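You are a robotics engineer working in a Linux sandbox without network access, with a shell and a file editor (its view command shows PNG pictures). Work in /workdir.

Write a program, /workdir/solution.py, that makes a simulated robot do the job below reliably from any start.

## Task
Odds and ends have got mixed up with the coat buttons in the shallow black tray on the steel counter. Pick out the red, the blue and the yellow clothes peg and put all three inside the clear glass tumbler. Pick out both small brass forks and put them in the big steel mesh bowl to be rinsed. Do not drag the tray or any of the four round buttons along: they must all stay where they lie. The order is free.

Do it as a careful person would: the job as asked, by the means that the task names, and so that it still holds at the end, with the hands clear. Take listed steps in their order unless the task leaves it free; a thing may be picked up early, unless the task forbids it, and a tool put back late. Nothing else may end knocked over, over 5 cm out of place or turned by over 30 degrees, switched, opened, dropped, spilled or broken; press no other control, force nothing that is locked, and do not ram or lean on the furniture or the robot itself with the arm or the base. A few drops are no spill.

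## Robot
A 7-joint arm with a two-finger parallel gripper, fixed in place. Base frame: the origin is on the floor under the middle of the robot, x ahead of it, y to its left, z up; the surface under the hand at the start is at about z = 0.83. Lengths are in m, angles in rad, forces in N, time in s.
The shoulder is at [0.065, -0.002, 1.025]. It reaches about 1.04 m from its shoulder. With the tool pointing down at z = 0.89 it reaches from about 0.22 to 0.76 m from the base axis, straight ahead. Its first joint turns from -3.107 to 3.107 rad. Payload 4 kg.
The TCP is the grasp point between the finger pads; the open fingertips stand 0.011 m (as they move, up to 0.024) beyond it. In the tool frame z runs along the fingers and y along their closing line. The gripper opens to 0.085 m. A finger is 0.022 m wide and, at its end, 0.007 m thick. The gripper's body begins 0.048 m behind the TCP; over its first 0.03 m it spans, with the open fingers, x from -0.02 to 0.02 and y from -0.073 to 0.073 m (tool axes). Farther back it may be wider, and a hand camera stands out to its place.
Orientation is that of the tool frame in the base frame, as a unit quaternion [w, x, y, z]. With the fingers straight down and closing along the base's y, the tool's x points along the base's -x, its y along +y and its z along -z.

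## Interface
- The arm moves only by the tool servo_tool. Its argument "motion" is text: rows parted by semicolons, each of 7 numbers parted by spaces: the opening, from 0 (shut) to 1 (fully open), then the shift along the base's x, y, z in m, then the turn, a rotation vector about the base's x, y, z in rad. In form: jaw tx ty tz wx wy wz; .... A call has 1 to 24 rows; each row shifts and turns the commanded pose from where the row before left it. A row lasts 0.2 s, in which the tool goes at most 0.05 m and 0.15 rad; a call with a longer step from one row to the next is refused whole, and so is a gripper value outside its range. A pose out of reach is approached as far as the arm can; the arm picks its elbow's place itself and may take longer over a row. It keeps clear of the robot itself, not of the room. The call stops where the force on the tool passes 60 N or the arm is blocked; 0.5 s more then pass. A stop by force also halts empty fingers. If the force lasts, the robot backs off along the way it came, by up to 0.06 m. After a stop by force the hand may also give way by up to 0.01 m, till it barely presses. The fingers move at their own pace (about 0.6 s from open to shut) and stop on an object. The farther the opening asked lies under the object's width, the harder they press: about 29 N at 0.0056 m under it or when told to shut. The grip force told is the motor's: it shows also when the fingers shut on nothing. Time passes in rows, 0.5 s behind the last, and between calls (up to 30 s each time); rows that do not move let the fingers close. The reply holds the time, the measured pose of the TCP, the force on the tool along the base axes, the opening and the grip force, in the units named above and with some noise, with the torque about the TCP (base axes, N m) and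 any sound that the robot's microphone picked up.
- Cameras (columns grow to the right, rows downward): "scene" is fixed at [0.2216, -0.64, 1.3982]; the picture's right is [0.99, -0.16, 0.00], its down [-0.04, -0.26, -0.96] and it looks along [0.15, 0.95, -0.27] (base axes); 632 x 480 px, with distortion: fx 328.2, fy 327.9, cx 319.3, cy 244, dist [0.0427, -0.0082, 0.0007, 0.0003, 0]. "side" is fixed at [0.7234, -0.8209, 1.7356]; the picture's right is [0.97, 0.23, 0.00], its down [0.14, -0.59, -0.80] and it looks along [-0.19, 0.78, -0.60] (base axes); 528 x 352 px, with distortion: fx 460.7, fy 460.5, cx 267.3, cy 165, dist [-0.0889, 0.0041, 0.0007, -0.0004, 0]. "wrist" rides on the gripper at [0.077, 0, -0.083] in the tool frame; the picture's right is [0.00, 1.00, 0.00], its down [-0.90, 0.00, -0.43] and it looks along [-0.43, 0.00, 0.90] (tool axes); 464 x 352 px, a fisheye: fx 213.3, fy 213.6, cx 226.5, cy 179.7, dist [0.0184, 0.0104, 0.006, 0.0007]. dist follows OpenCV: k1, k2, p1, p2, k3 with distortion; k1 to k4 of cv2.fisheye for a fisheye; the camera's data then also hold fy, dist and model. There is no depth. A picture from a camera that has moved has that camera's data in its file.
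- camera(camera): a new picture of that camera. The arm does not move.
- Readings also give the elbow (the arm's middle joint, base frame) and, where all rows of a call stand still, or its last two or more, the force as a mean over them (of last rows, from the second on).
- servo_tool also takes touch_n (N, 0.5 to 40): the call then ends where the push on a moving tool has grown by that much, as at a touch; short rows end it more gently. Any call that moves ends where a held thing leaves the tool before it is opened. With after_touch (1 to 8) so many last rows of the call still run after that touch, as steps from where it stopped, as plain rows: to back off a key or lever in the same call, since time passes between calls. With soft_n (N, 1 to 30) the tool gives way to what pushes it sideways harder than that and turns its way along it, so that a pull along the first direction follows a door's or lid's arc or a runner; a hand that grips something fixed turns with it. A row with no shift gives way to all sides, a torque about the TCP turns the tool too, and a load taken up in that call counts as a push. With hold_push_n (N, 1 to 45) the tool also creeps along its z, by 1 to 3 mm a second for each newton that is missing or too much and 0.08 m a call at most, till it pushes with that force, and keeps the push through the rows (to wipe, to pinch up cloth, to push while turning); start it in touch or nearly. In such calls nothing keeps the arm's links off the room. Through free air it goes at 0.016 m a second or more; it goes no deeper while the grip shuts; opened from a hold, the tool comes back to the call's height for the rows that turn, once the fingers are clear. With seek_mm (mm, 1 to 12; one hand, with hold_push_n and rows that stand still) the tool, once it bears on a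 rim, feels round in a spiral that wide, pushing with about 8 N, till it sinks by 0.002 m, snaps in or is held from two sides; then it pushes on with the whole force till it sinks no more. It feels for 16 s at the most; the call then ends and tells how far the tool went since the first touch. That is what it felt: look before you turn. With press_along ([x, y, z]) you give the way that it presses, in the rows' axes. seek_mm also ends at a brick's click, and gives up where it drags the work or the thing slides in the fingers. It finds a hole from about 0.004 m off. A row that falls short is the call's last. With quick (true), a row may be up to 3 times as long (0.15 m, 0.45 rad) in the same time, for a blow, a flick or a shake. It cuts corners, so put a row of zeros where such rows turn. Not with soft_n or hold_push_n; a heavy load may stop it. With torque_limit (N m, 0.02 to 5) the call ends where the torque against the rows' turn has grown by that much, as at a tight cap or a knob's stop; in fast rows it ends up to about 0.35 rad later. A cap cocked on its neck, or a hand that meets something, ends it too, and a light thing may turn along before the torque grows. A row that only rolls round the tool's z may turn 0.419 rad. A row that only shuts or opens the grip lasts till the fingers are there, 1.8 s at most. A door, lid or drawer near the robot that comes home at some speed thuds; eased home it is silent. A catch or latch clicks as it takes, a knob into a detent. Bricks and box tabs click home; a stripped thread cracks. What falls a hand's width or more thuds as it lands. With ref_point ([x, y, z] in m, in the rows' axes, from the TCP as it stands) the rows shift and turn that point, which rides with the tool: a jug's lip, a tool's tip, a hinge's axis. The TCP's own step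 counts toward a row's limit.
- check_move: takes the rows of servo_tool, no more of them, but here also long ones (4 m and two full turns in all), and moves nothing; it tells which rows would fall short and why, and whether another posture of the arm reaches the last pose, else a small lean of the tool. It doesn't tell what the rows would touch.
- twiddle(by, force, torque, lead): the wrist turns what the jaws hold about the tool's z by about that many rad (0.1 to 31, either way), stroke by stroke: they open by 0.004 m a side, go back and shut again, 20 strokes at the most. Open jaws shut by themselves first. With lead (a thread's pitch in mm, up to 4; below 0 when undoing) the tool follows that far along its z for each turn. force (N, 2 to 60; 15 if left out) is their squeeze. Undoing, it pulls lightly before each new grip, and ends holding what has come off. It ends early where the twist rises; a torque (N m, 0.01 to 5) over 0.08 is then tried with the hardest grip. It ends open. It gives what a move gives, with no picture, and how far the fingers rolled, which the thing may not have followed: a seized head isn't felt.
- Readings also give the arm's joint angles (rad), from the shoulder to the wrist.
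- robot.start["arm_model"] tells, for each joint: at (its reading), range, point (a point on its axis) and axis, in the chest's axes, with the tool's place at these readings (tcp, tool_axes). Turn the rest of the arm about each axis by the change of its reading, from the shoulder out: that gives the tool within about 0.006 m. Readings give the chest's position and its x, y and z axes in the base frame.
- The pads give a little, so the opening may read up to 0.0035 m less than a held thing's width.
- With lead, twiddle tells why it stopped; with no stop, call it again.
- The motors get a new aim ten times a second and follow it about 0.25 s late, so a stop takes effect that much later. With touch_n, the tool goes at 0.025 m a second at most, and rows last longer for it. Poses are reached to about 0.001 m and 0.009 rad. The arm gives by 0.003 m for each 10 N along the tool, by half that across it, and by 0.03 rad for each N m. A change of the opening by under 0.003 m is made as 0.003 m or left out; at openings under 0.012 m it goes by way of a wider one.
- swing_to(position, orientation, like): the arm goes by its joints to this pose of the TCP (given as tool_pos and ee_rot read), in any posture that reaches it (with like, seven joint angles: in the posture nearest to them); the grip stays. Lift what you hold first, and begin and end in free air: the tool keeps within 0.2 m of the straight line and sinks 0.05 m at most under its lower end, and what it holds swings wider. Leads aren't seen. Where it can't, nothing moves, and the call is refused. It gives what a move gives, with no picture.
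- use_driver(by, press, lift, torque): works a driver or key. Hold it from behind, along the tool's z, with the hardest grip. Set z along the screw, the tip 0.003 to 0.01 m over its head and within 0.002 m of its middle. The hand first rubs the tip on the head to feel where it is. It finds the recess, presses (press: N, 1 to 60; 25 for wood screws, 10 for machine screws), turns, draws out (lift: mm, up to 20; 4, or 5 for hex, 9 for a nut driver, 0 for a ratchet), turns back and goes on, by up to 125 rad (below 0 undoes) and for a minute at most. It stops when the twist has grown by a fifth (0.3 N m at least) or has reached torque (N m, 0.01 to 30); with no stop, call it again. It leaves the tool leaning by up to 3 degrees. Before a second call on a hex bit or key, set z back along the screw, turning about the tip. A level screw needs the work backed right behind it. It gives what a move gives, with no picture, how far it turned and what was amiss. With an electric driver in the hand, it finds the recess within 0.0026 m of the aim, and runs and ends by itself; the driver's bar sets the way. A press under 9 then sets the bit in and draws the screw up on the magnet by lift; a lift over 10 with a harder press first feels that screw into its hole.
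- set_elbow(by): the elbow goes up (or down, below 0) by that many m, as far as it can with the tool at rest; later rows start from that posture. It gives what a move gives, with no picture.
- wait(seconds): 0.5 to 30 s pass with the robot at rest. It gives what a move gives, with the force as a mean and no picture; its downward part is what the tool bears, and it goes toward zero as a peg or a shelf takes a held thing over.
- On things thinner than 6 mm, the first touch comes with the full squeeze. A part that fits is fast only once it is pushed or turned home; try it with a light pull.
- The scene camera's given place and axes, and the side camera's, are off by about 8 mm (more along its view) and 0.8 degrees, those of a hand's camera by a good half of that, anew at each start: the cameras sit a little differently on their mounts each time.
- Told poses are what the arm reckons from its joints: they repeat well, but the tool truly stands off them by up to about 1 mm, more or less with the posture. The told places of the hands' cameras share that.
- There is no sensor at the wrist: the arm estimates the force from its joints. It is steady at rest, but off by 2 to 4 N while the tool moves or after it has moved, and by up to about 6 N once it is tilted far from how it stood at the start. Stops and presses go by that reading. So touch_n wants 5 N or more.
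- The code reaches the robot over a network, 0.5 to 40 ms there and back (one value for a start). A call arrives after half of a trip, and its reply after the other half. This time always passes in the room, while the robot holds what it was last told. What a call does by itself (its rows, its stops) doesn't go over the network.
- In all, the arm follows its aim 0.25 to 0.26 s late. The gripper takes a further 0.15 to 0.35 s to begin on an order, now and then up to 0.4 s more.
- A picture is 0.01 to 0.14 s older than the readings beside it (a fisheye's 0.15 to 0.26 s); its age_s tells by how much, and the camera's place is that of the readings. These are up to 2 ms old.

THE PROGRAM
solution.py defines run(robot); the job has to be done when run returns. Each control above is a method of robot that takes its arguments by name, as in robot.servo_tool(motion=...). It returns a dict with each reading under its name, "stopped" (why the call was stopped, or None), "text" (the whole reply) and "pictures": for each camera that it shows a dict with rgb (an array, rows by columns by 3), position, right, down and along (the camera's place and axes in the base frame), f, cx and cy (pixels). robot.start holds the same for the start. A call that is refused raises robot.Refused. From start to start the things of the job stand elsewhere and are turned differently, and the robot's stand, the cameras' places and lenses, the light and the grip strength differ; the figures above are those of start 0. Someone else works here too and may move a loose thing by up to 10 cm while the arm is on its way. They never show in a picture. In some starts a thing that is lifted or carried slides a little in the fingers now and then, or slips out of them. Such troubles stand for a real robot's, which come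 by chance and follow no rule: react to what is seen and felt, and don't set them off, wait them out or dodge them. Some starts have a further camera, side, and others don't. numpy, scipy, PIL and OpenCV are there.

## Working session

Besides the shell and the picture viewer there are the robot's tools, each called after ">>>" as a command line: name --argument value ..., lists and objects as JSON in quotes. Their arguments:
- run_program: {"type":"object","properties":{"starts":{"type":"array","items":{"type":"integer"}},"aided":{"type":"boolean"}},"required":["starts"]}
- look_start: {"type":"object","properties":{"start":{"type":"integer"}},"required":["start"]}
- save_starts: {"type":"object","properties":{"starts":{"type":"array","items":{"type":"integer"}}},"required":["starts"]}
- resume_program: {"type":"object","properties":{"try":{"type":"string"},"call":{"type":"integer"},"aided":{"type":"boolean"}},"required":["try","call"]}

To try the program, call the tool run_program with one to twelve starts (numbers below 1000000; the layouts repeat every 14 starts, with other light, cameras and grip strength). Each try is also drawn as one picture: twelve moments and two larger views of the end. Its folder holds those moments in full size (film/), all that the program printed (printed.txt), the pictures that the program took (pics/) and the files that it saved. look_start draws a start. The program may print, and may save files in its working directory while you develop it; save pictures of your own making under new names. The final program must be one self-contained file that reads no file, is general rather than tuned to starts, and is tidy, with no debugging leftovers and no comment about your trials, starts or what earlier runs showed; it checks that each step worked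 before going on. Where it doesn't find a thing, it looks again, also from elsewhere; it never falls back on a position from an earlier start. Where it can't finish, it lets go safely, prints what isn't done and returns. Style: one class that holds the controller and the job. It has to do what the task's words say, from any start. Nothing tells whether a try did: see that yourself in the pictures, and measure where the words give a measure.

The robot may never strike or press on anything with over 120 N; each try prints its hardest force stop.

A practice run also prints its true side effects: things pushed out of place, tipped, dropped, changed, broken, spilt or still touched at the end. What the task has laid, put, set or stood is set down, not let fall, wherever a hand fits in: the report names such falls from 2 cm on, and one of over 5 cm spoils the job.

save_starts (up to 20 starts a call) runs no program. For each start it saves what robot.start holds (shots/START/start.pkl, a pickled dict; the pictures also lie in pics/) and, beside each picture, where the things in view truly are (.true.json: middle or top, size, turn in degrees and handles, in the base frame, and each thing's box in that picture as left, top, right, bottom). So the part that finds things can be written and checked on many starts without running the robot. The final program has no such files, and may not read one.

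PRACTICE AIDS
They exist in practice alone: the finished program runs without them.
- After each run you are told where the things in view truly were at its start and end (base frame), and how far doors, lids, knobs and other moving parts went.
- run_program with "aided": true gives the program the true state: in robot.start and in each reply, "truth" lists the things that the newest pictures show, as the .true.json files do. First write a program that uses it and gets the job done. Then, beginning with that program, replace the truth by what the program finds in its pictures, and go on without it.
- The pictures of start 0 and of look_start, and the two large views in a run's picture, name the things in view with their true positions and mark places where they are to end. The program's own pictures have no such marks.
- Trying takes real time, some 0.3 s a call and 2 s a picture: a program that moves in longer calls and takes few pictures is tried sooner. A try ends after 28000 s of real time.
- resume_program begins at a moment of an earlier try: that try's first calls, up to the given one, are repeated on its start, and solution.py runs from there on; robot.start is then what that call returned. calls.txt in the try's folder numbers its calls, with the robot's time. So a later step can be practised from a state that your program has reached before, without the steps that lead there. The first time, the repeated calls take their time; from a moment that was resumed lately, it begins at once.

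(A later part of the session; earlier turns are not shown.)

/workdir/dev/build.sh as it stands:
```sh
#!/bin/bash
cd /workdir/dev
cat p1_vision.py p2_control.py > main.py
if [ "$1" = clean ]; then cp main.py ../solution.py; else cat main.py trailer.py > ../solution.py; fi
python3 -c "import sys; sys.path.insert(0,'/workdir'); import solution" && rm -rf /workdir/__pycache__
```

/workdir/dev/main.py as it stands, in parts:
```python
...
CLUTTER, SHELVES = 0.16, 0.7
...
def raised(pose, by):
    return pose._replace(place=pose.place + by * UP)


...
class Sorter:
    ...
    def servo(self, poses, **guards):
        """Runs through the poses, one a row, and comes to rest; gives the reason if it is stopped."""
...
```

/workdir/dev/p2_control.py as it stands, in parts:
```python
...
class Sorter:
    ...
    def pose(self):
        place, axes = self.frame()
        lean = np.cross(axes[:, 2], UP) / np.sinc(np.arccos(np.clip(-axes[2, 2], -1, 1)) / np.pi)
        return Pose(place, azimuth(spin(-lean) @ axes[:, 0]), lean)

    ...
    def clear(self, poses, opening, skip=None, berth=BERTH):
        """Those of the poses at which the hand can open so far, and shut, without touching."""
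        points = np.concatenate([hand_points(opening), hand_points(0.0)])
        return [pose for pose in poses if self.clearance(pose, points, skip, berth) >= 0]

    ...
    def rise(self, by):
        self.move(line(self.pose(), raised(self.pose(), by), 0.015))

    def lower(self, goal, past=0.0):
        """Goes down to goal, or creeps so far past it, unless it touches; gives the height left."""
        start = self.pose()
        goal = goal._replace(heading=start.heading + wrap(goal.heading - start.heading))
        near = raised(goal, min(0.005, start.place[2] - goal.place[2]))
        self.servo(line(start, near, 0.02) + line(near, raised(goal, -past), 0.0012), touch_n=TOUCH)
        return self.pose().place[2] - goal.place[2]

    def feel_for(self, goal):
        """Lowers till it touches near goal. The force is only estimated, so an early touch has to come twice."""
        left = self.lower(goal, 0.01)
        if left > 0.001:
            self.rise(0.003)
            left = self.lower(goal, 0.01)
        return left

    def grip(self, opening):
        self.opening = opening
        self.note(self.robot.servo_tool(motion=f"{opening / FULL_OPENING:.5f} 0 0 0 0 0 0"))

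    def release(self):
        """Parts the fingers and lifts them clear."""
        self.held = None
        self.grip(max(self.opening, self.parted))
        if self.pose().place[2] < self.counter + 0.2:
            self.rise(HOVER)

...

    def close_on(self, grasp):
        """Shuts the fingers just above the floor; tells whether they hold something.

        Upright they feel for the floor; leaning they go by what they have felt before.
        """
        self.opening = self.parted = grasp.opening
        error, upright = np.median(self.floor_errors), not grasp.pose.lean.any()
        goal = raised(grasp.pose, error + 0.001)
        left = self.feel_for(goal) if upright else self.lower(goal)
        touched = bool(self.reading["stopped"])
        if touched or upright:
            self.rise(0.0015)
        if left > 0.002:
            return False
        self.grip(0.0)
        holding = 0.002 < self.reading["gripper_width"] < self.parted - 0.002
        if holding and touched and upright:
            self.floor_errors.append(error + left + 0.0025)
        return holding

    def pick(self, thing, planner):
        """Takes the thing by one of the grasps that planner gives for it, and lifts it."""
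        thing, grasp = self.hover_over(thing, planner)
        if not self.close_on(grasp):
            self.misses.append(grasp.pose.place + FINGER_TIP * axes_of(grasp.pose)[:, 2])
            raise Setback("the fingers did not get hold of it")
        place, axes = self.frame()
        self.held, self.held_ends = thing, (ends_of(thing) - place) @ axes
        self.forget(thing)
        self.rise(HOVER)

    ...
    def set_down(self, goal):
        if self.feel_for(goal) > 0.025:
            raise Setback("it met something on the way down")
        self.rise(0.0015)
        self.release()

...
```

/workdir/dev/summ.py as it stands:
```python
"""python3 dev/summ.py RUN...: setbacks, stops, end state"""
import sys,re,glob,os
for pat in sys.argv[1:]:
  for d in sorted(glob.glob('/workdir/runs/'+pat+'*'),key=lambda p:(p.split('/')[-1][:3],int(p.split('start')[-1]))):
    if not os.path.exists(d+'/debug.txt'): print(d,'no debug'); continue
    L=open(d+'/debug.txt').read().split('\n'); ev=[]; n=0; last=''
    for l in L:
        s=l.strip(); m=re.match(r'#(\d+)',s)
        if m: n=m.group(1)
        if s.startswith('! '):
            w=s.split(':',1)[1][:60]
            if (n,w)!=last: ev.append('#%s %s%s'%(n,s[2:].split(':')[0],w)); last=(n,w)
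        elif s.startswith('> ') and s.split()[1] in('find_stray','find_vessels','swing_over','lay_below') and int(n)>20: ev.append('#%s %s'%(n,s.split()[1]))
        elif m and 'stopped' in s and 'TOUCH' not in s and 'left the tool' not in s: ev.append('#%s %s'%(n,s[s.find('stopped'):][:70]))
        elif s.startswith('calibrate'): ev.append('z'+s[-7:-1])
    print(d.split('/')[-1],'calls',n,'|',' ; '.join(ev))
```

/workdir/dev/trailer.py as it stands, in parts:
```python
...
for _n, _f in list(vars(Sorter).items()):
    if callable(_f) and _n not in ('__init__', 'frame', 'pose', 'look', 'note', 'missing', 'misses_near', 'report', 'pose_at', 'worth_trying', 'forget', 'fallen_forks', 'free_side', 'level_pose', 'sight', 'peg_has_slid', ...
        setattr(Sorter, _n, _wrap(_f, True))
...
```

>>> resume_program --try "039_start60" --call 141 --aided true

```text
start 60: the program ran to its end; ended at 206 s after 1 calls; force stops 0; side effects: peg is still touched; peg arm is still touched; picture: runs/040_start60/film.png
truly, at the start (base frame, m): red clothes peg middle [0.345, 0.404, 0.839], turned 0.0 degrees; glass tumbler middle [0.586, 0.34, 0.885], turned -85.0 degrees; blue clothes peg middle [0.441, 0.41, 0.839], turned 90.0 degrees; yellow clothes peg middle [0.346, 0.57, 0.839], turned 90.0 degrees; brass fruit fork middle [0.425, 0.575, 0.836], turned 30.0 degrees; mesh rinsing bowl middle [0.1, 0.465, 0.893], turned 0.0 degrees; brass fruit fork middle [0.385, 0.49, 0.836], turned 0.0 degrees; grey coat button middle [0.39, 0.375, 0.837], turned 0.0 degrees; white coat button middle [0.335, 0.455, 0.837], turned 0.0 degrees; brown coat button middle [0.435, 0.525, 0.837], turned 0.0 degrees; green coat button middle [0.385, 0.61, 0.837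], turned 0.0 degrees; small brown pot lid middle [0.09, 0.71, 1.072], turned 0.0 degrees; white stew pot lid middle [-0.24, 0.625, 1.026], turned 5.0 degrees; small brown pot middle [0.09, 0.71, 1.006], turned 0.0 degrees; steel plate middle [0.09, 0.71, 0.961], turned 0.0 degrees; white stew pot middle [-0.24, 0.625, 0.948], turned 5.0 degrees
truly, at the end (base frame, m): red clothes peg middle [0.346, 0.403, 0.89], turned 3.0 degrees; glass tumbler middle [0.586, 0.34, 0.885], turned -85.0 degrees; blue clothes peg middle [0.586, 0.345, 0.871], turned -18.0 degrees; yellow clothes peg middle [0.575, 0.334, 0.871], turned 69.0 degrees; brass fruit fork middle [0.105, 0.442, 0.837], turned 30.0 degrees; mesh rinsing bowl middle [0.1, 0.465, 0.893], turned 0.0 degrees; brass fruit fork middle [0.093, 0.49, 0.837], turned 1.0 degrees; grey coat button middle [0.39, 0.378, 0.837], turned 0.0 degrees; white coat button middle [0.335, 0.458, 0.837], turned 0.0 degrees; brown coat button middle [0.436, 0.528, 0.837], turned 0.0 degrees; green coat button middle [0.386, 0.613, 0.837], turned 0.0 degrees; red clothes peg one arm middle [0.344, 0.415, 0.89], turned to -0.0 degrees (shut 0.0, open 24.0); baking tray middle [0.386, 0.493, 0.842], turned 90.0 degrees; yellow clothes peg one arm middle [0.586, 0.329, 0.872], turned to -0.0 degrees (shut 0.0, open 24.0); blue clothes peg one arm middle [0.598, 0.348, 0.872], turned to -0.0 degrees (shut 0.0, open 24.0); blue lidded jar middle [0.375, 0.72, 0.89], turned 0.0 degrees
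truly, parts that move: red clothes peg one arm turns from 0 (shut) to 24 (open) degrees: -0 at the start, -0 to -0 on the way, -0 at the end; blue clothes peg one arm turns from 0 (shut) to 24 (open) degrees: -0 at the start, -0 to -0 on the way, -0 at the end; yellow clothes peg one arm turns from 0 (shut) to 24 (open) degrees: -0 at the start, -0 to -0 on the way, -0 at the end
t: 206.3
tool_pos: [0.3257, 0.4093, 0.9094]
ee_rot: [-0.001, 1.0, 0.005, 0.001]
wrist_force: [0.8, 2.4, 0.5]
wrist_torque: [-0.35, -0.07, -0.3]
gripper_width: 0.0167
grip_force: 20.5
joint angles: [1.094, 0.55, 0.159, 1.578, -0.096, 1.021, -0.899]
elbow: [0.166, 0.1929, 1.3829]
joints allow a turn about the tool's z of: [2.967, -4.887]
chest position: [-0.0, -0.0, 1.0249]
chest axes: [[1.0, 0.0, 0.0], [0.0, 1.0, 0.0], [0.0, 0.0, 1.0]]
red clothes peg [0.346, 0.403, 0.89]
grey coat button [0.39, 0.378, 0.837]
white coat button [0.335, 0.458, 0.837]
brown coat button [0.436, 0.528, 0.837]
green coat button [0.386, 0.613, 0.837]
baking tray [0.386, 0.493, 0.842]
```

```bash
cd /workdir && cat > solution.py <<'EOF'
import numpy as np
def show(tag, r):
    print(tag, r["t"], r["tool_pos"], r["ee_rot"], r["wrist_force"], r["wrist_torque"], r["gripper_width"], r["stopped"])
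def truth(robot):
    r = robot.camera(camera="wrist")
    print([(t["name"][:5], t["centre"]) for t in r.get("truth", []) if "white c" in t["name"] or "tray" in t["name"] or t["name"] == "red clothes peg"])
def run(robot):
    show("start", robot.start); print(robot.start["text"][:200].replace("\n"," | "))
    truth(robot)
    j = 0.026/0.085
    show("rise", robot.servo_tool(motion=f"{j} 0 0 0.0015 0 0 0;{j} 0 0 0 0 0 0"))
    truth(robot)
    show("grip", robot.servo_tool(motion=f"0 0 0 0 0 0 0"))
    truth(robot)
EOF
grep -h -A6 "> close_on" runs/038_start5*/debug.txt | grep -A4 "> feel_for" | grep -v "^--" | head -0
python3 - <<'EOF'
import re,glob
for f in sorted(glob.glob('/workdir/runs/03[5-8]_start*/debug.txt')):
    L=open(f).read().split('\n')
    out=[]
    for i,l in enumerate(L):
        if ('> close_on' in l or '> settle_at' in l) and '> feel_for' in L[i+1]:
            zs=[]
            for m in L[i+1:i+12]:
                g=re.search(r'#\d+ servo(\d+) t\S+ \[(\S+), (\S+), (\S+)\] F\[(\S+), (\S+), (\S+)\] w(\S+)',m)
                if g: zs.append((float(g[4]),float(g[7]),float(g[8])))
            zs=zs[:3]
            out.append('z%.4f F%.0f +%.1f F%.0f +%.1f F%.0f w%.0f'%(zs[0][0],zs[0][1],(zs[1][0]-zs[0][0])*1e3,zs[1][1],(zs[2][0]-zs[0][0])*1e3,zs[2][1],zs[2][2]*1e3))
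    print(f.split('/')[-2],' | '.join(out[:4]))
EOF
```

```text
035_start40 z0.8578 F1 +1.4 F0 +1.3 F0 w10 | z0.8592 F1 +0.9 F-0 +1.0 F-0 w10 | z0.8583 F1 +0.8 F0 +0.9 F0 w10 | z0.8575 F0 +1.3 F0 +1.4 F0 w18
035_start41 z0.8582 F3 +1.0 F2 +1.0 F2 w10 | z0.8580 F3 +0.9 F2 +1.3 F2 w10 | z0.8579 F3 +0.9 F3 +1.0 F3 w10 | z0.8578 F2 +1.1 F2 +1.1 F2 w17
035_start42 z0.8581 F1 +1.0 F0 +1.0 F0 w10 | z0.8580 F2 +1.5 F0 +1.6 F1 w10 | z0.8576 F2 +1.1 F1 +1.1 F1 w16
035_start43 z0.8580 F0 +1.0 F-1 +1.0 F-0 w10 | z0.8579 F2 +1.2 F0 +1.5 F-1 w10 | z0.8576 F1 +1.2 F0 +1.4 F-0 w16
035_start44 z0.8583 F2 +1.0 F0 +1.1 F0 w10 | z0.8584 F3 +0.9 F1 +1.0 F1 w10 | z0.8582 F2 +1.1 F1 +1.2 F1 w17
035_start45 z0.8584 F2 +0.9 F0 +1.0 F1 w10 | z0.8581 F2 +1.2 F1 +1.2 F1 w10 | z0.8580 F3 +0.9 F1 +1.1 F1 w17
035_start46 z0.8582 F-0 +0.8 F-0 +0.9 F-1 w10 | z0.8581 F-1 +1.0 F-1 +1.1 F-1 w10 | z0.8577 F1 +1.4 F-0 +1.4 F-0 w17
035_start47 z0.8584 F2 +1.0 F1 +1.0 F1 w4 | z0.8585 F2 +0.9 F1 +0.9 F1 w10 | z0.8582 F0 +1.2 F1 +1.2 F1 w17
035_start48 z0.8581 F2 +1.0 F0 +1.1 F0 w10 | z0.8641 F2 +3.0 F2 +0.2 F3 w20 | z0.8640 F0 +3.0 F-1 +0.1 F0 w20 | z0.8641 F2 +0.8 F1 +0.9 F1 w0
035_start49 z0.8565 F-1 +0.8 F-2 +0.9 F-2 w10 | z0.8579 F-0 +0.9 F-0 +1.0 F-0 w10 | z0.8560 F1 +1.1 F-0 +1.1 F-0 w10 | z0.8564 F-0 +1.0 F-1 +1.1 F-1 w17
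036_start48 z0.8581 F-0 +1.0 F-1 +1.0 F-1 w10 | z0.8580 F-0 +1.2 F-2 +1.2 F-2 w10 | z0.8580 F0 +0.8 F-1 +0.8 F-1 w16
037_start50 z0.8578 F2 +1.2 F1 +1.3 F1 w10 | z0.8578 F1 +1.3 F2 +1.5 F2 w10 | z0.8576 F2 +1.0 F1 +1.4 F0 w17
038_start51 z0.8584 F1 +0.9 F0 +1.0 F0 w10 | z0.8582 F1 +1.2 F0 +1.1 F1 w10 | z0.8581 F2 +0.9 F-0 +0.9 F-0 w16
038_start52 z0.8589 F3 +0.8 F1 +0.9 F2 w10 | z0.8587 F3 +0.9 F2 +1.0 F2 w10 | z0.8581 F2 +1.1 F3 +1.2 F3 w17
038_start53 z0.8585 F0 +1.0 F-2 +0.9 F-1 w10 | z0.8584 F-0 +1.2 F-2 +2.0 F-0 w10 | z0.8581 F0 +1.2 F-1 +1.2 F-1 w0
038_start54 z0.8582 F2 +1.0 F1 +1.1 F1 w10 | z0.8583 F2 +1.2 F-0 +1.2 F-0 w10 | z0.8579 F-0 +1.2 F-0 +1.3 F-0 w16
```

>>> resume_program --try "039_start60" --call 138 --aided true

```text
start 60: the program ran to its end; ended at 205 s after 5 calls; force stops 0; side effects: peg is still touched; peg arm is still touched; picture: runs/041_start60/film.png
truly, at the start (base frame, m): red clothes peg middle [0.345, 0.404, 0.839], turned 0.0 degrees; glass tumbler middle [0.586, 0.34, 0.885], turned -85.0 degrees; blue clothes peg middle [0.441, 0.41, 0.839], turned 90.0 degrees; yellow clothes peg middle [0.346, 0.57, 0.839], turned 90.0 degrees; brass fruit fork middle [0.425, 0.575, 0.836], turned 30.0 degrees; mesh rinsing bowl middle [0.1, 0.465, 0.893], turned 0.0 degrees; brass fruit fork middle [0.385, 0.49, 0.836], turned 0.0 degrees; grey coat button middle [0.39, 0.375, 0.837], turned 0.0 degrees; white coat button middle [0.335, 0.455, 0.837], turned 0.0 degrees; brown coat button middle [0.435, 0.525, 0.837], turned 0.0 degrees; green coat button middle [0.385, 0.61, 0.837], turned 0.0 degrees; small brown pot lid middle [0.09, 0.71, 1.072], turned 0.0 degrees; white stew pot lid middle [-0.24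, 0.625, 1.026], turned 5.0 degrees; small brown pot middle [0.09, 0.71, 1.006], turned 0.0 degrees; steel plate middle [0.09, 0.71, 0.961], turned 0.0 degrees; white stew pot middle [-0.24, 0.625, 0.948], turned 5.0 degrees
truly, at the end (base frame, m): red clothes peg middle [0.346, 0.403, 0.84], turned 3.0 degrees; glass tumbler middle [0.586, 0.34, 0.885], turned -85.0 degrees; blue clothes peg middle [0.586, 0.345, 0.871], turned -18.0 degrees; yellow clothes peg middle [0.575, 0.334, 0.871], turned 69.0 degrees; brass fruit fork middle [0.105, 0.442, 0.837], turned 30.0 degrees; mesh rinsing bowl middle [0.1, 0.465, 0.893], turned 0.0 degrees; brass fruit fork middle [0.093, 0.49, 0.837], turned 1.0 degrees; grey coat button middle [0.39, 0.378, 0.837], turned 0.0 degrees; white coat button middle [0.335, 0.458, 0.837], turned 0.0 degrees; brown coat button middle [0.436, 0.528, 0.837], turned 0.0 degrees; green coat button middle [0.386, 0.613, 0.837], turned 0.0 degrees; red clothes peg one arm middle [0.344, 0.415, 0.84], turned to -0.0 degrees (shut 0.0, open 24.0); baking tray middle [0.386, 0.493, 0.842], turned 90.0 degrees; yellow clothes peg one arm middle [0.586, 0.329, 0.872], turned to -0.0 degrees (shut 0.0, open 24.0); blue clothes peg one arm middle [0.598, 0.348, 0.872], turned to -0.0 degrees (shut 0.0, open 24.0); blue lidded jar middle [0.375, 0.72, 0.89], turned 0.0 degrees
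truly, parts that move: red clothes peg one arm turns from 0 (shut) to 24 (open) degrees: -0 at the start, -0 to -0 on the way, -0 at the end; blue clothes peg one arm turns from 0 (shut) to 24 (open) degrees: -0 at the start, -0 to -0 on the way, -0 at the end; yellow clothes peg one arm turns from 0 (shut) to 24 (open) degrees: -0 at the start, -0 to -0 on the way, -0 at the end
start 202.8 [0.3261, 0.4092, 0.8576] [0.0, 1.0, 0.005, 0.001] [1.4, 0.9, 2.3] [-0.21, 0.08, 0.0] 0.0255 stopped in row 15: the force on the tool changed by as much as was asked; the commanded pose now lies on the row's line, as far along as the tool got
t: 202.8 | tool_pos: [0.3261, 0.4092, 0.8576] | ee_rot: [0.0, 1.0, 0.005, 0.001] | wrist_force: [1.4, 0.9, 2.3] | wrist_torque: [-0.21, 0.08, 0.0] | gripper_width: 0.0255 | grip_force: 0.1 | joint angles: [1.089, 0
[('red c', [0.346, 0.404, 0.839]), ('white', [0.335, 0.458, 0.837]), ('bakin', [0.386, 0.493, 0.842])]
rise 203.7 [0.3261, 0.4091, 0.8586] [-0.001, 1.0, 0.005, 0.001] [1.5, 0.2, 1.0] [-0.14, 0.11, -0.06] 0.0255 None
[('red c', [0.346, 0.404, 0.839]), ('white', [0.335, 0.458, 0.837]), ('bakin', [0.386, 0.493, 0.842])]
grip 204.8 [0.3261, 0.409, 0.8586] [-0.001, 1.0, 0.005, 0.001] [1.5, 0.3, 0.8] [-0.15, 0.12, -0.06] 0.0167 None
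[('red c', [0.346, 0.403, 0.84]), ('white', [0.335, 0.458, 0.837]), ('bakin', [0.386, 0.493, 0.842])]
```

```bash
cd /workdir && python3 - <<'EOF'
p='dev/p2_control.py'
s=open(p).read()
old=s[s.index('    def close_on(self, grasp):'):s.index('    def pick(self')]
new='''    def close_on(self, grasp, thin):
        """Shuts the fingers just above the floor; tells whether they hold something.

        For a thin thing upright fingers feel for the floor; otherwise they go by what they have felt before.
        """
        self.opening = self.parted = grasp.opening
        error, feeling = np.median(self.floor_errors), thin and not grasp.pose.lean.any()
        goal = raised(grasp.pose, error + 0.001)
        left = self.feel_for(goal) if feeling else self.lower(goal)
        touched = bool(self.reading["stopped"])
        if touched or feeling:
            self.rise(0.0015)
        if left > 0.002:
            return False
        self.grip(0.0)
        holding = 0.002 < self.reading["gripper_width"] < self.parted - 0.002
        if holding and touched and feeling:
            self.floor_errors.append(error + left + 0.0025)
        return holding

'''
s=s.replace(old,new).replace('if not self.close_on(grasp):','if not self.close_on(grasp, thin=thing.kind == "brass"):')
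open(p,'w').write(s)
EOF
dev/build.sh && diff dev/p2_v38.bak dev/p2_control.py
```

```text
403c403
<     def close_on(self, grasp):
---
>     def close_on(self, grasp, thin):
406c406
<         Upright they feel for the floor; leaning they go by what they have felt before.
---
>         For a thin thing upright fingers feel for the floor; otherwise they go by what they have felt before.
409c409
<         error, upright = np.median(self.floor_errors), not grasp.pose.lean.any()
---
>         error, feeling = np.median(self.floor_errors), thin and not grasp.pose.lean.any()
411c411
<         left = self.feel_for(goal) if upright else self.lower(goal)
---
>         left = self.feel_for(goal) if feeling else self.lower(goal)
413c413
<         if touched or upright:
---
>         if touched or feeling:
419c419
<         if holding and touched and upright:
---
>         if holding and touched and feeling:
426c426
<         if not self.close_on(grasp):
---
>         if not self.close_on(grasp, thin=thing.kind == "brass"):
```

>>> run_program --starts '[74]'

```text
start 74: the program ran to its end; ended at 230 s after 166 calls; force stops 0; side effects: none; picture: runs/042_start74/film.png
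truly, at the start (base frame, m): red clothes peg middle [0.345, 0.404, 0.839], turned 0.0 degrees; glass tumbler middle [0.586, 0.34, 0.885], turned -85.0 degrees; blue clothes peg middle [0.441, 0.41, 0.839], turned 90.0 degrees; yellow clothes peg middle [0.346, 0.57, 0.839], turned 90.0 degrees; brass fruit fork middle [0.425, 0.575, 0.836], turned 30.0 degrees; mesh rinsing bowl middle [0.1, 0.465, 0.893], turned 0.0 degrees; brass fruit fork middle [0.385, 0.49, 0.836], turned 0.0 degrees; grey coat button middle [0.39, 0.375, 0.837], turned 0.0 degrees; white coat button middle [0.335, 0.455, 0.837], turned 0.0 degrees; brown coat button middle [0.435, 0.525, 0.837], turned 0.0 degrees; green coat button middle [0.385, 0.61, 0.837], turned 0.0 degrees; red clothes peg one arm middle [0.344, 0.416, 0.839], turned to -0.0 degrees (shut 0.0, open 24.0); blue clothes peg one arm middle [0.429, 0.409, 0.839], turned to -0.0 degrees (shut 0.0, open 24.0); baking tray middle [0.385, 0.49, 0.842], turned 90.0 degrees; yellow clothes peg one arm middle [0.334, 0.569, 0.839], turned to -0.0 degrees (shut 0.0, open 24.0)
truly, at the end (base frame, m): red clothes peg middle [0.591, 0.334, 0.871], turned 39.0 degrees; glass tumbler middle [0.586, 0.34, 0.885], turned -85.0 degrees; blue clothes peg middle [0.57, 0.343, 0.871], turned 15.0 degrees; yellow clothes peg middle [0.596, 0.346, 0.871], turned -138.0 degrees; brass fruit fork middle [0.108, 0.44, 0.837], turned 30.0 degrees; mesh rinsing bowl middle [0.1, 0.465, 0.893], turned 0.0 degrees; brass fruit fork middle [0.095, 0.489, 0.837], turned 0.0 degrees; grey coat button middle [0.39, 0.375, 0.837], turned 0.0 degrees; white coat button middle [0.335, 0.455, 0.837], turned 0.0 degrees; brown coat button middle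 [0.435, 0.525, 0.837], turned 0.0 degrees; green coat button middle [0.385, 0.61, 0.837], turned 0.0 degrees; blue clothes peg one arm middle [0.574, 0.331, 0.872], turned to -0.0 degrees (shut 0.0, open 24.0); red clothes peg one arm middle [0.583, 0.343, 0.872], turned to -0.0 degrees (shut 0.0, open 24.0); yellow clothes peg one arm middle [0.604, 0.337, 0.873], turned to -0.0 degrees (shut 0.0, open 24.0); pink scouring wad middle [0.795, 0.368, 0.858]; baking tray middle [0.385, 0.49, 0.842], turned 90.0 degrees
truly, parts that move: red clothes peg one arm turns from 0 (shut) to 24 (open) degrees: -0 at the start, -0 to -0 on the way, -0 at the end; blue clothes peg one arm turns from 0 (shut) to 24 (open) degrees: -0 at the start, -0 to -0 on the way, -0 at the end; yellow clothes peg one arm turns from 0 (shut) to 24 (open) degrees: -0 at the start, -0 to -0 on the way, -0 at the end
Done.
```

```bash
cd /workdir && grep -n -A32 "> glass_peg  red" runs/042_start74/debug.txt | cut -c1-190 | head -36
```

```text
311:> glass_peg  red([0.3425 0.4102 0.8378] -0 L73 W26)
312-  > pick  red([0.3425 0.4102 0.8378] -0 L73 W26) top_grasps
313-    > hover_over  red([0.3425 0.4102 0.8378] -0 L73 W26) top_grasps
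314-      > approach  (P([0.3245 0.4103 0.8573] -0 0) ..8) 0.0500
315-        #122 servo16 t168.9 [0.3249, 0.4098, 0.9071] F[1.8, 0.5, 0.8] w0.0276 g0 q[1.1, 0.6, 0.1, 1.6, -0.1, 1.0, -0.9] 
316-      < P([0.3245 0.4103 0.8573] -0 0)
317-      #123 look
318-      find_things view123 red -> (red([0.3430 0.4111 0.8378] 1 L79 W26))
319-    < (red([0.3430 0.4111 0.8378] 1 L79 W26), G(P([0.3250 0.4109 0.8573] 1 0) roll0 o26))
320-    > close_on  G(P([0.3250 0.4109 0.8573] 1 0) roll0 o26)
321-      > lower  P([0.3250 0.4109 0.8602] 1 0)
322-        #124 servo9 t172.4 [0.3252, 0.4113, 0.8603] F[1.2, 0.4, 0.9] w0.0276 g0 q[1.1, 0.6, 0.1, 1.6, -0.1, 0.9, -0.9] 
323-      < 0.0001
324-      #125 servo1 t173.7 [0.3252, 0.4113, 0.8604] F[1.2, 0.3, 1.0] w0.0168 g36 q[1.1, 0.6, 0.1, 1.6, -0.1, 0.9, -0.9] 
325-    < True
326-    #126 servo5 t175.2 [0.3258, 0.4111, 0.9102] F[1.5, 1.0, 0.8] w0.0168 g36 q[1.1, 0.6, 0.1, 1.6, -0.1, 1.0, -0.9] 
327-  > lay_in_tray 
328-    > approach  (P([0.4440 0.4140 0.8578] 90 0) ..166) 0.0500
329-      #128 servo16 t179.5 [0.4441, 0.4136, 0.9071] F[1.7, 0.7, 1.1] w0.0168 g36 q[0.7, 0.7, -0.3, 1.2, 0.2, 1.2, 0.6] 
330-    < P([0.4440 0.4140 0.8578] 90 0)
331-    > set_down  P([0.4440 0.4140 0.8578] 90 0)
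332-      > feel_for  P([0.4440 0.4140 0.8578] 90 0)
333-        > lower  P([0.4440 0.4140 0.8578] 90 0) 0.0100
334-          #129 servo17 t183.2 [0.4442, 0.4146, 0.8606] F[2.1, 0.9, 2.7] w0.0168 g36 q[0.7, 0.8, -0.3, 1.3, 0.2, 1.1, 0.6] stopped in row 10: TOUCH
335-        < 0.0028
336-        #130 servo2 t184.1 [0.4439, 0.4145, 0.8639] F[1.8, 0.6, 1.6] w0.0168 g36 q[0.7, 0.8, -0.3, 1.3, 0.2, 1.1, 0.6] 
337-        > lower  P([0.4440 0.4140 0.8578] 90 0) 0.0100
338-          #131 servo15 t186.2 [0.4444, 0.4138, 0.8606] F[0.8, 1.1, 2.5] w0.0168 g36 q[0.7, 0.8, -0.3, 1.3, 0.2, 1.1, 0.6] stopped in row 8: TOUCH
339-        < 0.0028
340-      < 0.0028
341-      #132 servo2 t187.1 [0.4444, 0.414, 0.8616] F[0.9, 0.0, 1.2] w0.0168 g36 q[0.7, 0.8, -0.3, 1.3, 0.2, 1.1, 0.6] 
342-      > release 
343-        #133 servo1 t188.2 [0.4444, 0.414, 0.8616] F[1.0, -0.1, 1.3] w0.0256 g0 q[0.7, 0.8, -0.3, 1.3, 0.2, 1.1, 0.6] 
--
355:> glass_peg  red([0.4465 0.4340 0.8378] 90 L73 W27)
356-  > pick  red([0.4465 0.4340 0.8378] 90 L73 W27) nose_grasps
```

```bash
cd /workdir && python3 - <<'EOF'
import re,glob
for f in sorted(glob.glob('/workdir/runs/03[5-8]_start*/debug.txt')+glob.glob('/workdir/runs/042*/debug.txt')):
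    L=open(f).read().split('\n')
    out=[];errs=[]
    for i,l in enumerate(L):
        if '> set_down' in l:
            ind=len(l)-len(l.lstrip())
            lefts=[]
            for m in L[i+1:i+14]:
                if m.startswith(' '*(ind+4)+'< '): lefts.append(m.split()[-1])
                if '> release' in m: break
            out.append('/'.join('%.1f'%(float(x)*1e3) for x in lefts))
        if '> feel_for' in l and ('close_on' in L[i-1] or 'settle_at' in L[i-1]):
            g0=float(re.search(r'\[\S+ \S+ (\S+)\]',L[i-1])[1]); z=re.search(r'\[\S+, \S+, (\S+)\]',L[i+2])
            errs.append('%.1f'%((float(z[1])-g0+0.0015)*1e3))
    print(f.split('/')[-2],'err',errs[:3],'left',out)
EOF
```

```text
035_start40 err ['0.1', '0.5', '0.6'] left ['-0.5', '-0.5', '-0.9', '-0.4']
035_start41 err ['0.5', '0.3', '0.2'] left ['-0.6', '0.8', '3.3/3.4', '-1.0']
035_start42 err ['0.5', '0.4', '0.0'] left ['-0.4', '-0.1', '-0.6']
035_start43 err ['1.1', '1.0', '0.7'] left ['0.2', '-0.2', '-0.4']
035_start44 err ['0.4', '0.5', '0.3'] left ['-0.5', '-0.7', '1.2/0.9', '5.9/5.7', '-0.1', '1.6/1.4']
035_start45 err ['1.3', '1.0', '0.9'] left ['0.2', '0.2', '-0.1']
035_start46 err ['-0.1', '-0.2', '-0.6'] left ['-1.1', '-0.9', '-1.4']
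035_start47 err ['1.0', '1.1', '0.8'] left ['2.1/1.6', '-0.0', '-0.0']
035_start48 err ['0.7', '6.7', '6.6'] left ['-0.7']
035_start49 err ['-1.1', '-0.7', '-1.6'] left ['-1.7', '-1.7', '1.1/1.0']
036_start48 err ['2.4', '2.3', '2.3'] left ['1.4/1.4', '1.6/1.5', '1.3/1.5']
037_start50 err ['1.3', '1.3', '1.1'] left ['0.6', '1.0', '0.2']
038_start51 err ['1.9', '1.7', '1.6'] left ['0.7', '0.7', '0.7']
038_start52 err ['1.7', '1.5', '0.9'] left ['0.4', '0.1', '0.1']
038_start53 err ['0.9', '0.8', '0.5'] left ['-0.4', '0.6']
038_start54 err ['1.9', '2.0', '1.6'] left ['1.0/0.9', '1.0/1.0', '0.8']
042_start74 err ['1.9', '1.9'] left ['1.0/1.1', '1.2/1.1', '2.8/2.8']
```

```bash
cd /workdir && python3 - <<'EOF'
p='dev/p2_control.py'
s=open(p).read()
s=s.replace('''        error, feeling = np.median(self.floor_errors), thin and not grasp.pose.lean.any()
        goal = raised(grasp.pose, error + 0.001)
        left = self.feel_for(goal) if feeling else self.lower(goal)
''','''        goal, feeling = self.over_floor(grasp.pose), thin and not grasp.pose.lean.any()
        left = self.feel_for(goal) if feeling else self.lower(goal)
''')
s=s.replace('''            self.floor_errors.append(error + left + 0.0025)
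''','''            self.floor_errors.append(np.median(self.floor_errors) + left + 0.0025)
''')
s=s.replace('''    def close_on(self, grasp, thin):
''','''    def over_floor(self, pose):
        """A pose that was planned by sight, raised to suit the floor as it has been felt."""
        return raised(pose, np.median(self.floor_errors) + 0.001)

    def close_on(self, grasp, thin):
''')
s=s.replace('''        if self.feel_for(goal) > 0.025:
''','''        if self.feel_for(self.over_floor(goal)) > 0.025:
''')
open(p,'w').write(s)
EOF
dev/build.sh && diff dev/p2_v38.bak dev/p2_control.py
```

```text
403c403,407
<     def close_on(self, grasp):
---
>     def over_floor(self, pose):
>         """A pose that was planned by sight, raised to suit the floor as it has been felt."""
>         return raised(pose, np.median(self.floor_errors) + 0.001)
> 
>     def close_on(self, grasp, thin):
406c410
<         Upright they feel for the floor; leaning they go by what they have felt before.
---
>         For a thin thing upright fingers feel for the floor; otherwise they go by what they have felt before.
409,411c413,414
<         error, upright = np.median(self.floor_errors), not grasp.pose.lean.any()
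<         goal = raised(grasp.pose, error + 0.001)
<         left = self.feel_for(goal) if upright else self.lower(goal)
---
>         goal, feeling = self.over_floor(grasp.pose), thin and not grasp.pose.lean.any()
>         left = self.feel_for(goal) if feeling else self.lower(goal)
413c416
<         if touched or upright:
---
>         if touched or feeling:
419,420c422,423
<         if holding and touched and upright:
<             self.floor_errors.append(error + left + 0.0025)
---
>         if holding and touched and feeling:
>             self.floor_errors.append(np.median(self.floor_errors) + left + 0.0025)
426c429
<         if not self.close_on(grasp):
---
>         if not self.close_on(grasp, thin=thing.kind == "brass"):
444c447
<         if self.feel_for(goal) > 0.025:
---
>         if self.feel_for(self.over_floor(goal)) > 0.025:
```

>>> run_program --starts '[65]'

```text
start 65: the program ran to its end; ended at 278 s after 210 calls; force stops 0; side effects: none; picture: runs/043_start65/film.png
truly, at the start (base frame, m): red clothes peg middle [0.404, -0.345, 0.839], turned -90.0 degrees; glass tumbler middle [0.517, -0.633, 0.885], turned -10.0 degrees; blue clothes peg middle [0.41, -0.441, 0.839], turned 0.0 degrees; yellow clothes peg middle [0.57, -0.346, 0.839], turned 0.0 degrees; brass fruit fork middle [0.575, -0.425, 0.836], turned -60.0 degrees; mesh rinsing bowl middle [0.465, -0.1, 0.893], turned -90.0 degrees; brass fruit fork middle [0.49, -0.385, 0.836], turned -90.0 degrees; grey coat button middle [0.375, -0.39, 0.837], turned -90.0 degrees; white coat button middle [0.455, -0.335, 0.837], turned -90.0 degrees; brown coat button middle [0.525, -0.435, 0.837], turned -90.0 degrees; green coat button middle [0.61, -0.385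, 0.837], turned -90.0 degrees; small brown pot lid middle [0.71, -0.09, 1.072], turned -90.0 degrees; small brown pot middle [0.71, -0.09, 1.006], turned -90.0 degrees; steel plate middle [0.71, -0.09, 0.961], turned -90.0 degrees; chilli flakes jar middle [0.765, -0.23, 1.182], turned -110.0 degrees; kitchen gas cock middle [0.788, -0.035, 1.322], turned to 90.0 degrees (shut 0.0, open 90.0)
truly, at the end (base frame, m): red clothes peg middle [0.53, -0.635, 0.871], turned -84.0 degrees; glass tumbler middle [0.517, -0.633, 0.885], turned -10.0 degrees; blue clothes peg middle [0.521, -0.618, 0.871], turned -41.0 degrees; yellow clothes peg middle [0.511, -0.643, 0.871], turned -93.0 degrees; brass fruit fork middle [0.487, -0.084, 0.837], turned -67.0 degrees; mesh rinsing bowl middle [0.465, -0.1, 0.893], turned -90.0 degrees; brass fruit fork middle [0.437, -0.093, 0.837], turned -91.0 degrees; grey coat button middle [0.375, -0.39, 0.837], turned -90.0 degrees; white coat button middle [0.455, -0.335, 0.837], turned -90.0 degrees; brown coat button middle [0.525, -0.435, 0.837], turned -90.0 degrees; green coat button middle [0.61, -0.385, 0.837], turned -90.0 degrees; blue clothes peg one arm middle [0.513, -0.627, 0.872], turned to -0.0 degrees (shut 0.0, open 24.0); yellow clothes peg one arm middle [0.502, -0.634, 0.872], turned to -0.0 degrees (shut 0.0, open 24.0); red clothes peg one arm middle [0.525, -0.646, 0.872], turned to -0.0 degrees (shut 0.0, open 24.0); dish soap block middle [0.49, -0.74, 0.848], turned -90.0 degrees; soap dish middle [0.49, -0.74, 0.838], turned -90.0 degrees
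truly, parts that move: kitchen gas cock turns from 0 (shut) to 90 (open) degrees: 90 at the start, 90 to 90 on the way, 90 at the end; red clothes peg one arm turns from 0 (shut) to 24 (open) degrees: -0 at the start, -0 to -0 on the way, -0 at the end; blue clothes peg one arm turns from 0 (shut) to 24 (open) degrees: -0 at the start, -0 to -0 on the way, -0 at the end; yellow clothes peg one arm turns from 0 (shut) to 24 (open) degrees: -0 at the start, -0 to -0 on the way, -0 at the end
Setback: it slipped out of the fingers
Setback: it slipped out of the fingers
Done.
```

```bash
cd /workdir && python3 dev/summ.py 043; grep -n -B9 -A1 "! pick\|! approach\|! set_down\|! enter_glass" runs/043_start65/debug.txt | cut -c1-210 | head -50; grep -A3 "> set_down" runs/043_start65/debug.txt | grep -E "lower|servo" | cut -c1-120
```

```text
043_start65 calls 210 | z0.8309 ; #40 approach Setback('it slipped out of the fingers') ; #42 release Setback('the move fell short') ; #44 release Setback('the move fell short') ; #46 release Setback('the move fell short') ; #92 swing_over ; #168 pick Setback('it slipped out of the fingers')
80-          #35 servo17 t52.9 [0.5732, -0.4241, 0.8586] F[-0.6, 0.7, 0.9] w0.0200 g0 q[-0.7, 1.0, 0.1, 0.8, -0.1, 1.3, -0.3] stopped in row 15: TOUCH
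81-        < -0.0023
82-      < -0.0023
83-      #36 servo2 t53.8 [0.5734, -0.4239, 0.8596] F[-0.2, 0.0, -0.5] w0.0200 g0 q[-0.7, 1.0, 0.1, 0.8, -0.1, 1.3, -0.3] 
84-      #37 servo1 t55.0 [0.5734, -0.4239, 0.8596] F[-0.3, 0.0, -0.5] w0.0099 g23 q[-0.7, 1.0, 0.1, 0.8, -0.1, 1.3, -0.3] 
85-    < True
86-    #38 servo5 t56.5 [0.5729, -0.4242, 0.91] F[0.1, 1.2, 0.3] w0.0099 g23 q[-0.7, 1.0, 0.1, 0.7, -0.1, 1.5, -0.3] 
87-  > approach  (P([0.4839 -0.0804 0.8614] -60 0) ..35) 0.1460
88-    #40 servo15 t58.1 [0.573, -0.4239, 1.0042] F[-0.3, -0.4, 0.8] w0.0000 g18 q[-0.7, 1.0, 0.1, 0.3, -0.1, 1.8, -0.3] heard: thud stopped in row 5: the held thing left the tool
89:  ! approach: Setback('it slipped out of the fingers')
90-! bowl_fork: Setback('it slipped out of the fingers')
--
430-    > close_on  G(P([0.4016 -0.4467 0.8598] 0 50) roll-0 o28)
431-      > over_floor  P([0.4016 -0.4467 0.8598] 0 50)
432-      < P([0.4016 -0.4467 0.8608] 0 50)
433-      > lower  P([0.4016 -0.4467 0.8608] 0 50)
434-        #166 servo9 t228.3 [0.4018, -0.4464, 0.8612] F[-1.0, 0.9, 2.4] w0.0285 g0 q[-1.9, 1.0, -0.9, 1.8, -0.3, 0.4, 1.7] 
435-      < 0.0004
436-      #167 servo1 t229.4 [0.4018, -0.4464, 0.8612] F[-1.0, 0.8, 2.4] w0.0136 g23 q[-1.9, 1.0, -0.9, 1.8, -0.3, 0.4, 1.7] 
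437-    < True
438-    #168 servo5 t231.0 [0.4019, -0.4466, 0.911] F[-0.2, 2.7, 1.0] w0.0000 g17 q[-1.9, 0.9, -0.9, 1.8, -0.3, 0.5, 1.6] stopped in row 5: the held thing left the tool
439:  ! pick: Setback('it slipped out of the fingers')
440-! glass_peg: Setback('it slipped out of the fingers')
```

```bash
cd /workdir && sed -n 60,125p runs/043_start65/debug.txt | cut -c1-260
```

```text
  #31 look
  fit_tray  -> (tray([0.4915 -0.3855 0.8309] 0 L320 W240), 0.5090)
  find_things view31 brass -> (brass([0.5748 -0.4255 0.8369] -60 L120 W12), brass([0.4897 -0.3858 0.8369] -90 L121 W12))
  find_things view31 blue -> (blue([0.4100 -0.4366 0.8404] -0 L72 W26))
  find_things view31 yellow -> (yellow([0.5697 -0.3407 0.8404] -0 L74 W26))
  find_things view31 red -> (red([0.4100 -0.3457 0.8404] -90 L71 W26))
> bowl_fork  brass([0.5748 -0.4255 0.8369] -60 L120 W12)
  > pick  brass([0.5748 -0.4255 0.8369] -60 L120 W12) top_grasps
    > hover_over  brass([0.5748 -0.4255 0.8369] -60 L120 W12) top_grasps
      > approach  (P([0.5748 -0.4255 0.8599] -60 0) ..6) 0.0500
        #33 servo12 t48.0 [0.5748, -0.4253, 0.9105] F[-0.5, 0.5, 0.5] w0.0280 g0 q[-0.7, 1.0, 0.1, 0.7, -0.1, 1.5, -0.3] 
      < P([0.5748 -0.4255 0.8599] -60 0)
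      #34 look
      find_things view34 brass -> (brass([0.5730 -0.4244 0.8369] -60 L122 W11))
    < (brass([0.5730 -0.4244 0.8369] -60 L122 W11), G(P([0.5730 -0.4244 0.8599] -60 0) roll0 o20))
    > close_on  G(P([0.5730 -0.4244 0.8599] -60 0) roll0 o20)
      > over_floor  P([0.5730 -0.4244 0.8599] -60 0)
      < P([0.5730 -0.4244 0.8609] -60 0)
      > feel_for  P([0.5730 -0.4244 0.8609] -60 0)
        > lower  P([0.5730 -0.4244 0.8609] -60 0) 0.0100
          #35 servo17 t52.9 [0.5732, -0.4241, 0.8586] F[-0.6, 0.7, 0.9] w0.0200 g0 q[-0.7, 1.0, 0.1, 0.8, -0.1, 1.3, -0.3] stopped in row 15: TOUCH
        < -0.0023
      < -0.0023
      #36 servo2 t53.8 [0.5734, -0.4239, 0.8596] F[-0.2, 0.0, -0.5] w0.0200 g0 q[-0.7, 1.0, 0.1, 0.8, -0.1, 1.3, -0.3] 
      #37 servo1 t55.0 [0.5734, -0.4239, 0.8596] F[-0.3, 0.0, -0.5] w0.0099 g23 q[-0.7, 1.0, 0.1, 0.8, -0.1, 1.3, -0.3] 
    < True
    #38 servo5 t56.5 [0.5729, -0.4242, 0.91] F[0.1, 1.2, 0.3] w0.0099 g23 q[-0.7, 1.0, 0.1, 0.7, -0.1, 1.5, -0.3] 
  > approach  (P([0.4839 -0.0804 0.8614] -60 0) ..35) 0.1460
    #40 servo15 t58.1 [0.573, -0.4239, 1.0042] F[-0.3, -0.4, 0.8] w0.0000 g18 q[-0.7, 1.0, 0.1, 0.3, -0.1, 1.8, -0.3] heard: thud stopped in row 5: the held thing left the tool
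  ! approach: Setback('it slipped out of the fingers')
! bowl_fork: Setback('it slipped out of the fingers')
> let_go 
  > release 
    #41 servo1 t59.2 [0.573, -0.4238, 1.0042] F[-0.2, -0.5, 0.6] w0.0200 g0 q[-0.7, 1.0, 0.1, 0.3, -0.1, 1.8, -0.3] 
    #42 servo5 t60.4 [0.573, -0.4233, 1.0284] F[-0.6, -1.0, 1.1] w0.0200 g0 q[-0.7, 1.1, 0.1, 0.1, -0.1, 2.0, -0.4] out of reach, approached as far as the arm can: row 3 (row 3: joint 4 at its end (1 is at the shoulder); short by 0.013 m and 0.0 rad)
  ! release: Setback('the move fell short')
  > release 
    #43 servo1 t61.1 [0.5728, -0.4232, 1.0288] F[-0.7, -0.9, 1.2] w0.0200 g0 q[-0.7, 1.1, 0.1, 0.1, -0.1, 2.0, -0.4] 
    #44 servo5 t62.0 [0.5726, -0.4228, 1.031] F[-0.3, -0.4, 0.9] w0.0200 g0 q[-0.7, 1.1, 0.1, 0.0, -0.1, 2.0, -0.4] out of reach, approached as far as the arm can: row 1 (row 1: joint 4 at its end (1 is at the shoulder); short by 0.011 m and 0.0 rad)
  ! release: Setback('the move fell short')
  > release 
    #45 servo1 t62.8 [0.5724, -0.4229, 1.0305] F[-0.3, -0.7, 0.5] w0.0200 g0 q[-0.7, 1.1, 0.1, 0.0, -0.1, 2.0, -0.4] 
    #46 servo5 t63.5 [0.5724, -0.4228, 1.0313] F[0.1, -0.4, 0.0] w0.0200 g0 q[-0.7, 1.1, 0.1, 0.0, -0.1, 2.0, -0.4] out of reach, approached as far as the arm can: row 1 (row 1: joint 4 at its end (1 is at the shoulder); short by 0.011 m and 0.0 rad)
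  ! release: Setback('the move fell short')
  > release 
    #47 servo1 t64.2 [0.5724, -0.4227, 1.0313] F[0.1, -0.4, 0.0] w0.0200 g0 q[-0.7, 1.1, 0.1, 0.0, -0.1, 2.0, -0.4] 
> inspect_tray  0.0000
  > approach  (P([0.4260 -0.3866 1.0432] 0 25) ..18)
    #49 servo12 t67.6 [0.4259, -0.3866, 1.0445] F[1.3, 0.3, 1.5] w0.0851 g0 q[-1.1, 0.4, -0.1, 1.5, -0.4, 1.1, 1.2] 
  < P([0.4260 -0.3866 1.0432] 0 25)
  #50 look
  fit_tray  -> (tray([0.4908 -0.3863 0.8309] 0 L320 W240), 0.5365)
  find_things view50 brass -> (brass([0.5613 -0.4340 0.8369] -66 L122 W13), brass([0.4896 -0.3863 0.8369] -90 L120 W12))
  find_things view50 blue -> (blue([0.4097 -0.4371 0.8404] -0 L72 W26))
  find_things view50 yellow -> (yellow([0.5698 -0.3417 0.8404] -0 L72 W26))
  find_things view50 red -> (red([0.4099 -0.3458 0.8404] -90 L71 W26))
> bowl_fork  brass([0.5613 -0.4340 0.8369] -66 L122 W13)
  > pick  brass([0.5613 -0.4340 0.8369] -66 L122 W13) top_grasps
    > hover_over  brass([0.5613 -0.4340 0.8369] -66 L122 W13) top_grasps
      > approach  (P([0.5653 -0.4432 0.8599] -66 0) ..6) 0.0500
        #52 servo13 t71.3 [0.565, -0.4433, 0.9096] F[0.0, 0.3, 0.0] w0.0275 g0 q[-0.6, 1.0, 0.3, 0.6, -0.2, 1.5, -0.3] 
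      < P([0.5653 -0.4432 0.8599] -66 0)
      #53 look
      find_things view53 brass -> (brass([0.5600 -0.4314 0.8369] -67 L120 W11))
    < (brass([0.5600 -0.4314 0.8369] -67 L120 W11), G(P([0.5639 -0.4406 0.8599] -67 0) roll0 o20))
    > close_on  G(P([0.5639 -0.4406 0.8599] -67 0) roll0 o20)
```

```bash
cd /workdir && python3 - <<'EOF'
import re,glob
zs=[]
for f in sorted(glob.glob('/workdir/runs/0[34]*_start*/debug.txt')):
    L=open(f).read().split('\n')
    for i,l in enumerate(L):
        if l.startswith('  > release') and L[i-1].startswith('  < True'):
            zs.append(float(re.search(r'\[\S+, \S+, (\S+)\]',L[i+1])[1]))
import numpy as np
print(len(zs), np.percentile(zs,[0,10,50,90,100])-0.83)
EOF
grep -A14 "> set_down" runs/043_start65/debug.txt | grep -E "^ {8,10}< -?0" | tr '\n' ' '
```

```text
90 [0.1384 0.1393 0.1467 0.1484 0.1504]
        < 0.0004 
```

```bash
cd /workdir && python3 - <<'EOF'
p='dev/p2_control.py'
s=open(p).read()
old='''        """Parts the fingers and lifts them clear."""
        self.held = None
        self.grip(max(self.opening, self.parted))
        if self.pose().place[2] < self.counter + 0.2:
'''
assert old in s
s=s.replace(old,'''        """Parts the fingers and lifts them clear, unless they are high up already."""
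        self.held = None
        self.grip(max(self.opening, self.parted))
        if self.pose().place[2] < self.counter + CLUTTER:
''')
open(p,'w').write(s)
EOF
sed -i "s/'misses_near', 'report',/'misses_near', 'over_floor', 'report',/" dev/trailer.py
dev/build.sh; grep -A12 "> set_down" runs/043_start65/debug.txt | grep -E "servo|< -?0" | cut -c1-100 | head -24
```

```text
        #62 servo16 t88.9 [0.4906, -0.0921, 0.8604] F[-0.9, 0.6, 1.5] w0.0099 g23 q[-0.1, 0.5, 0.2, 
      < -0.0020
    < -0.0020
    #63 servo2 t89.9 [0.4905, -0.0921, 0.8613] F[-0.1, 0.0, 0.2] w0.0099 g22 q[-0.1, 0.5, 0.2, 1.8, 
      #64 servo1 t91.0 [0.4905, -0.0921, 0.8613] F[-0.1, 0.0, 0.3] w0.0200 g0 q[-0.1, 0.5, 0.2, 1.8,
      #65 servo5 t92.5 [0.4901, -0.0928, 0.9116] F[0.4, 0.7, 0.1] w0.0200 g0 q[-0.0, 0.5, 0.2, 1.7, 
        #83 servo16 t119.1 [0.4367, -0.0922, 0.8602] F[-0.4, 0.1, 0.3] w0.0099 g23 q[0.3, 0.5, 0.8, 
      < -0.0022
    < -0.0022
    #84 servo2 t120.0 [0.4365, -0.0921, 0.8613] F[-1.0, 0.0, -0.5] w0.0099 g23 q[0.3, 0.5, 0.8, 2.0,
      #85 servo1 t121.2 [0.4365, -0.0921, 0.8613] F[-1.0, 0.0, -0.5] w0.0200 g0 q[0.3, 0.5, 0.8, 2.0
      #86 servo5 t122.7 [0.4364, -0.0921, 0.9118] F[-1.3, 0.1, -1.4] w0.0200 g0 q[0.4, 0.4, 0.8, 1.9
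          #155 servo17 t217.2 [0.4129, -0.4459, 0.8618] F[0.8, 1.3, 1.4] w0.0163 g23 q[-1.1, 0.8, -0
        < 0.0004
      < 0.0004
      #156 servo2 t218.1 [0.4132, -0.446, 0.8631] F[1.1, 1.1, 1.1] w0.0163 g23 q[-1.1, 0.8, -0.3, 1.
        #157 servo1 t219.3 [0.4132, -0.446, 0.8631] F[1.0, 1.1, 1.1] w0.0264 g0 q[-1.1, 0.8, -0.3, 1
        #158 servo5 t220.8 [0.413, -0.446, 0.9138] F[0.8, 1.2, -1.7] w0.0264 g0 q[-1.1, 0.8, -0.4, 1
```

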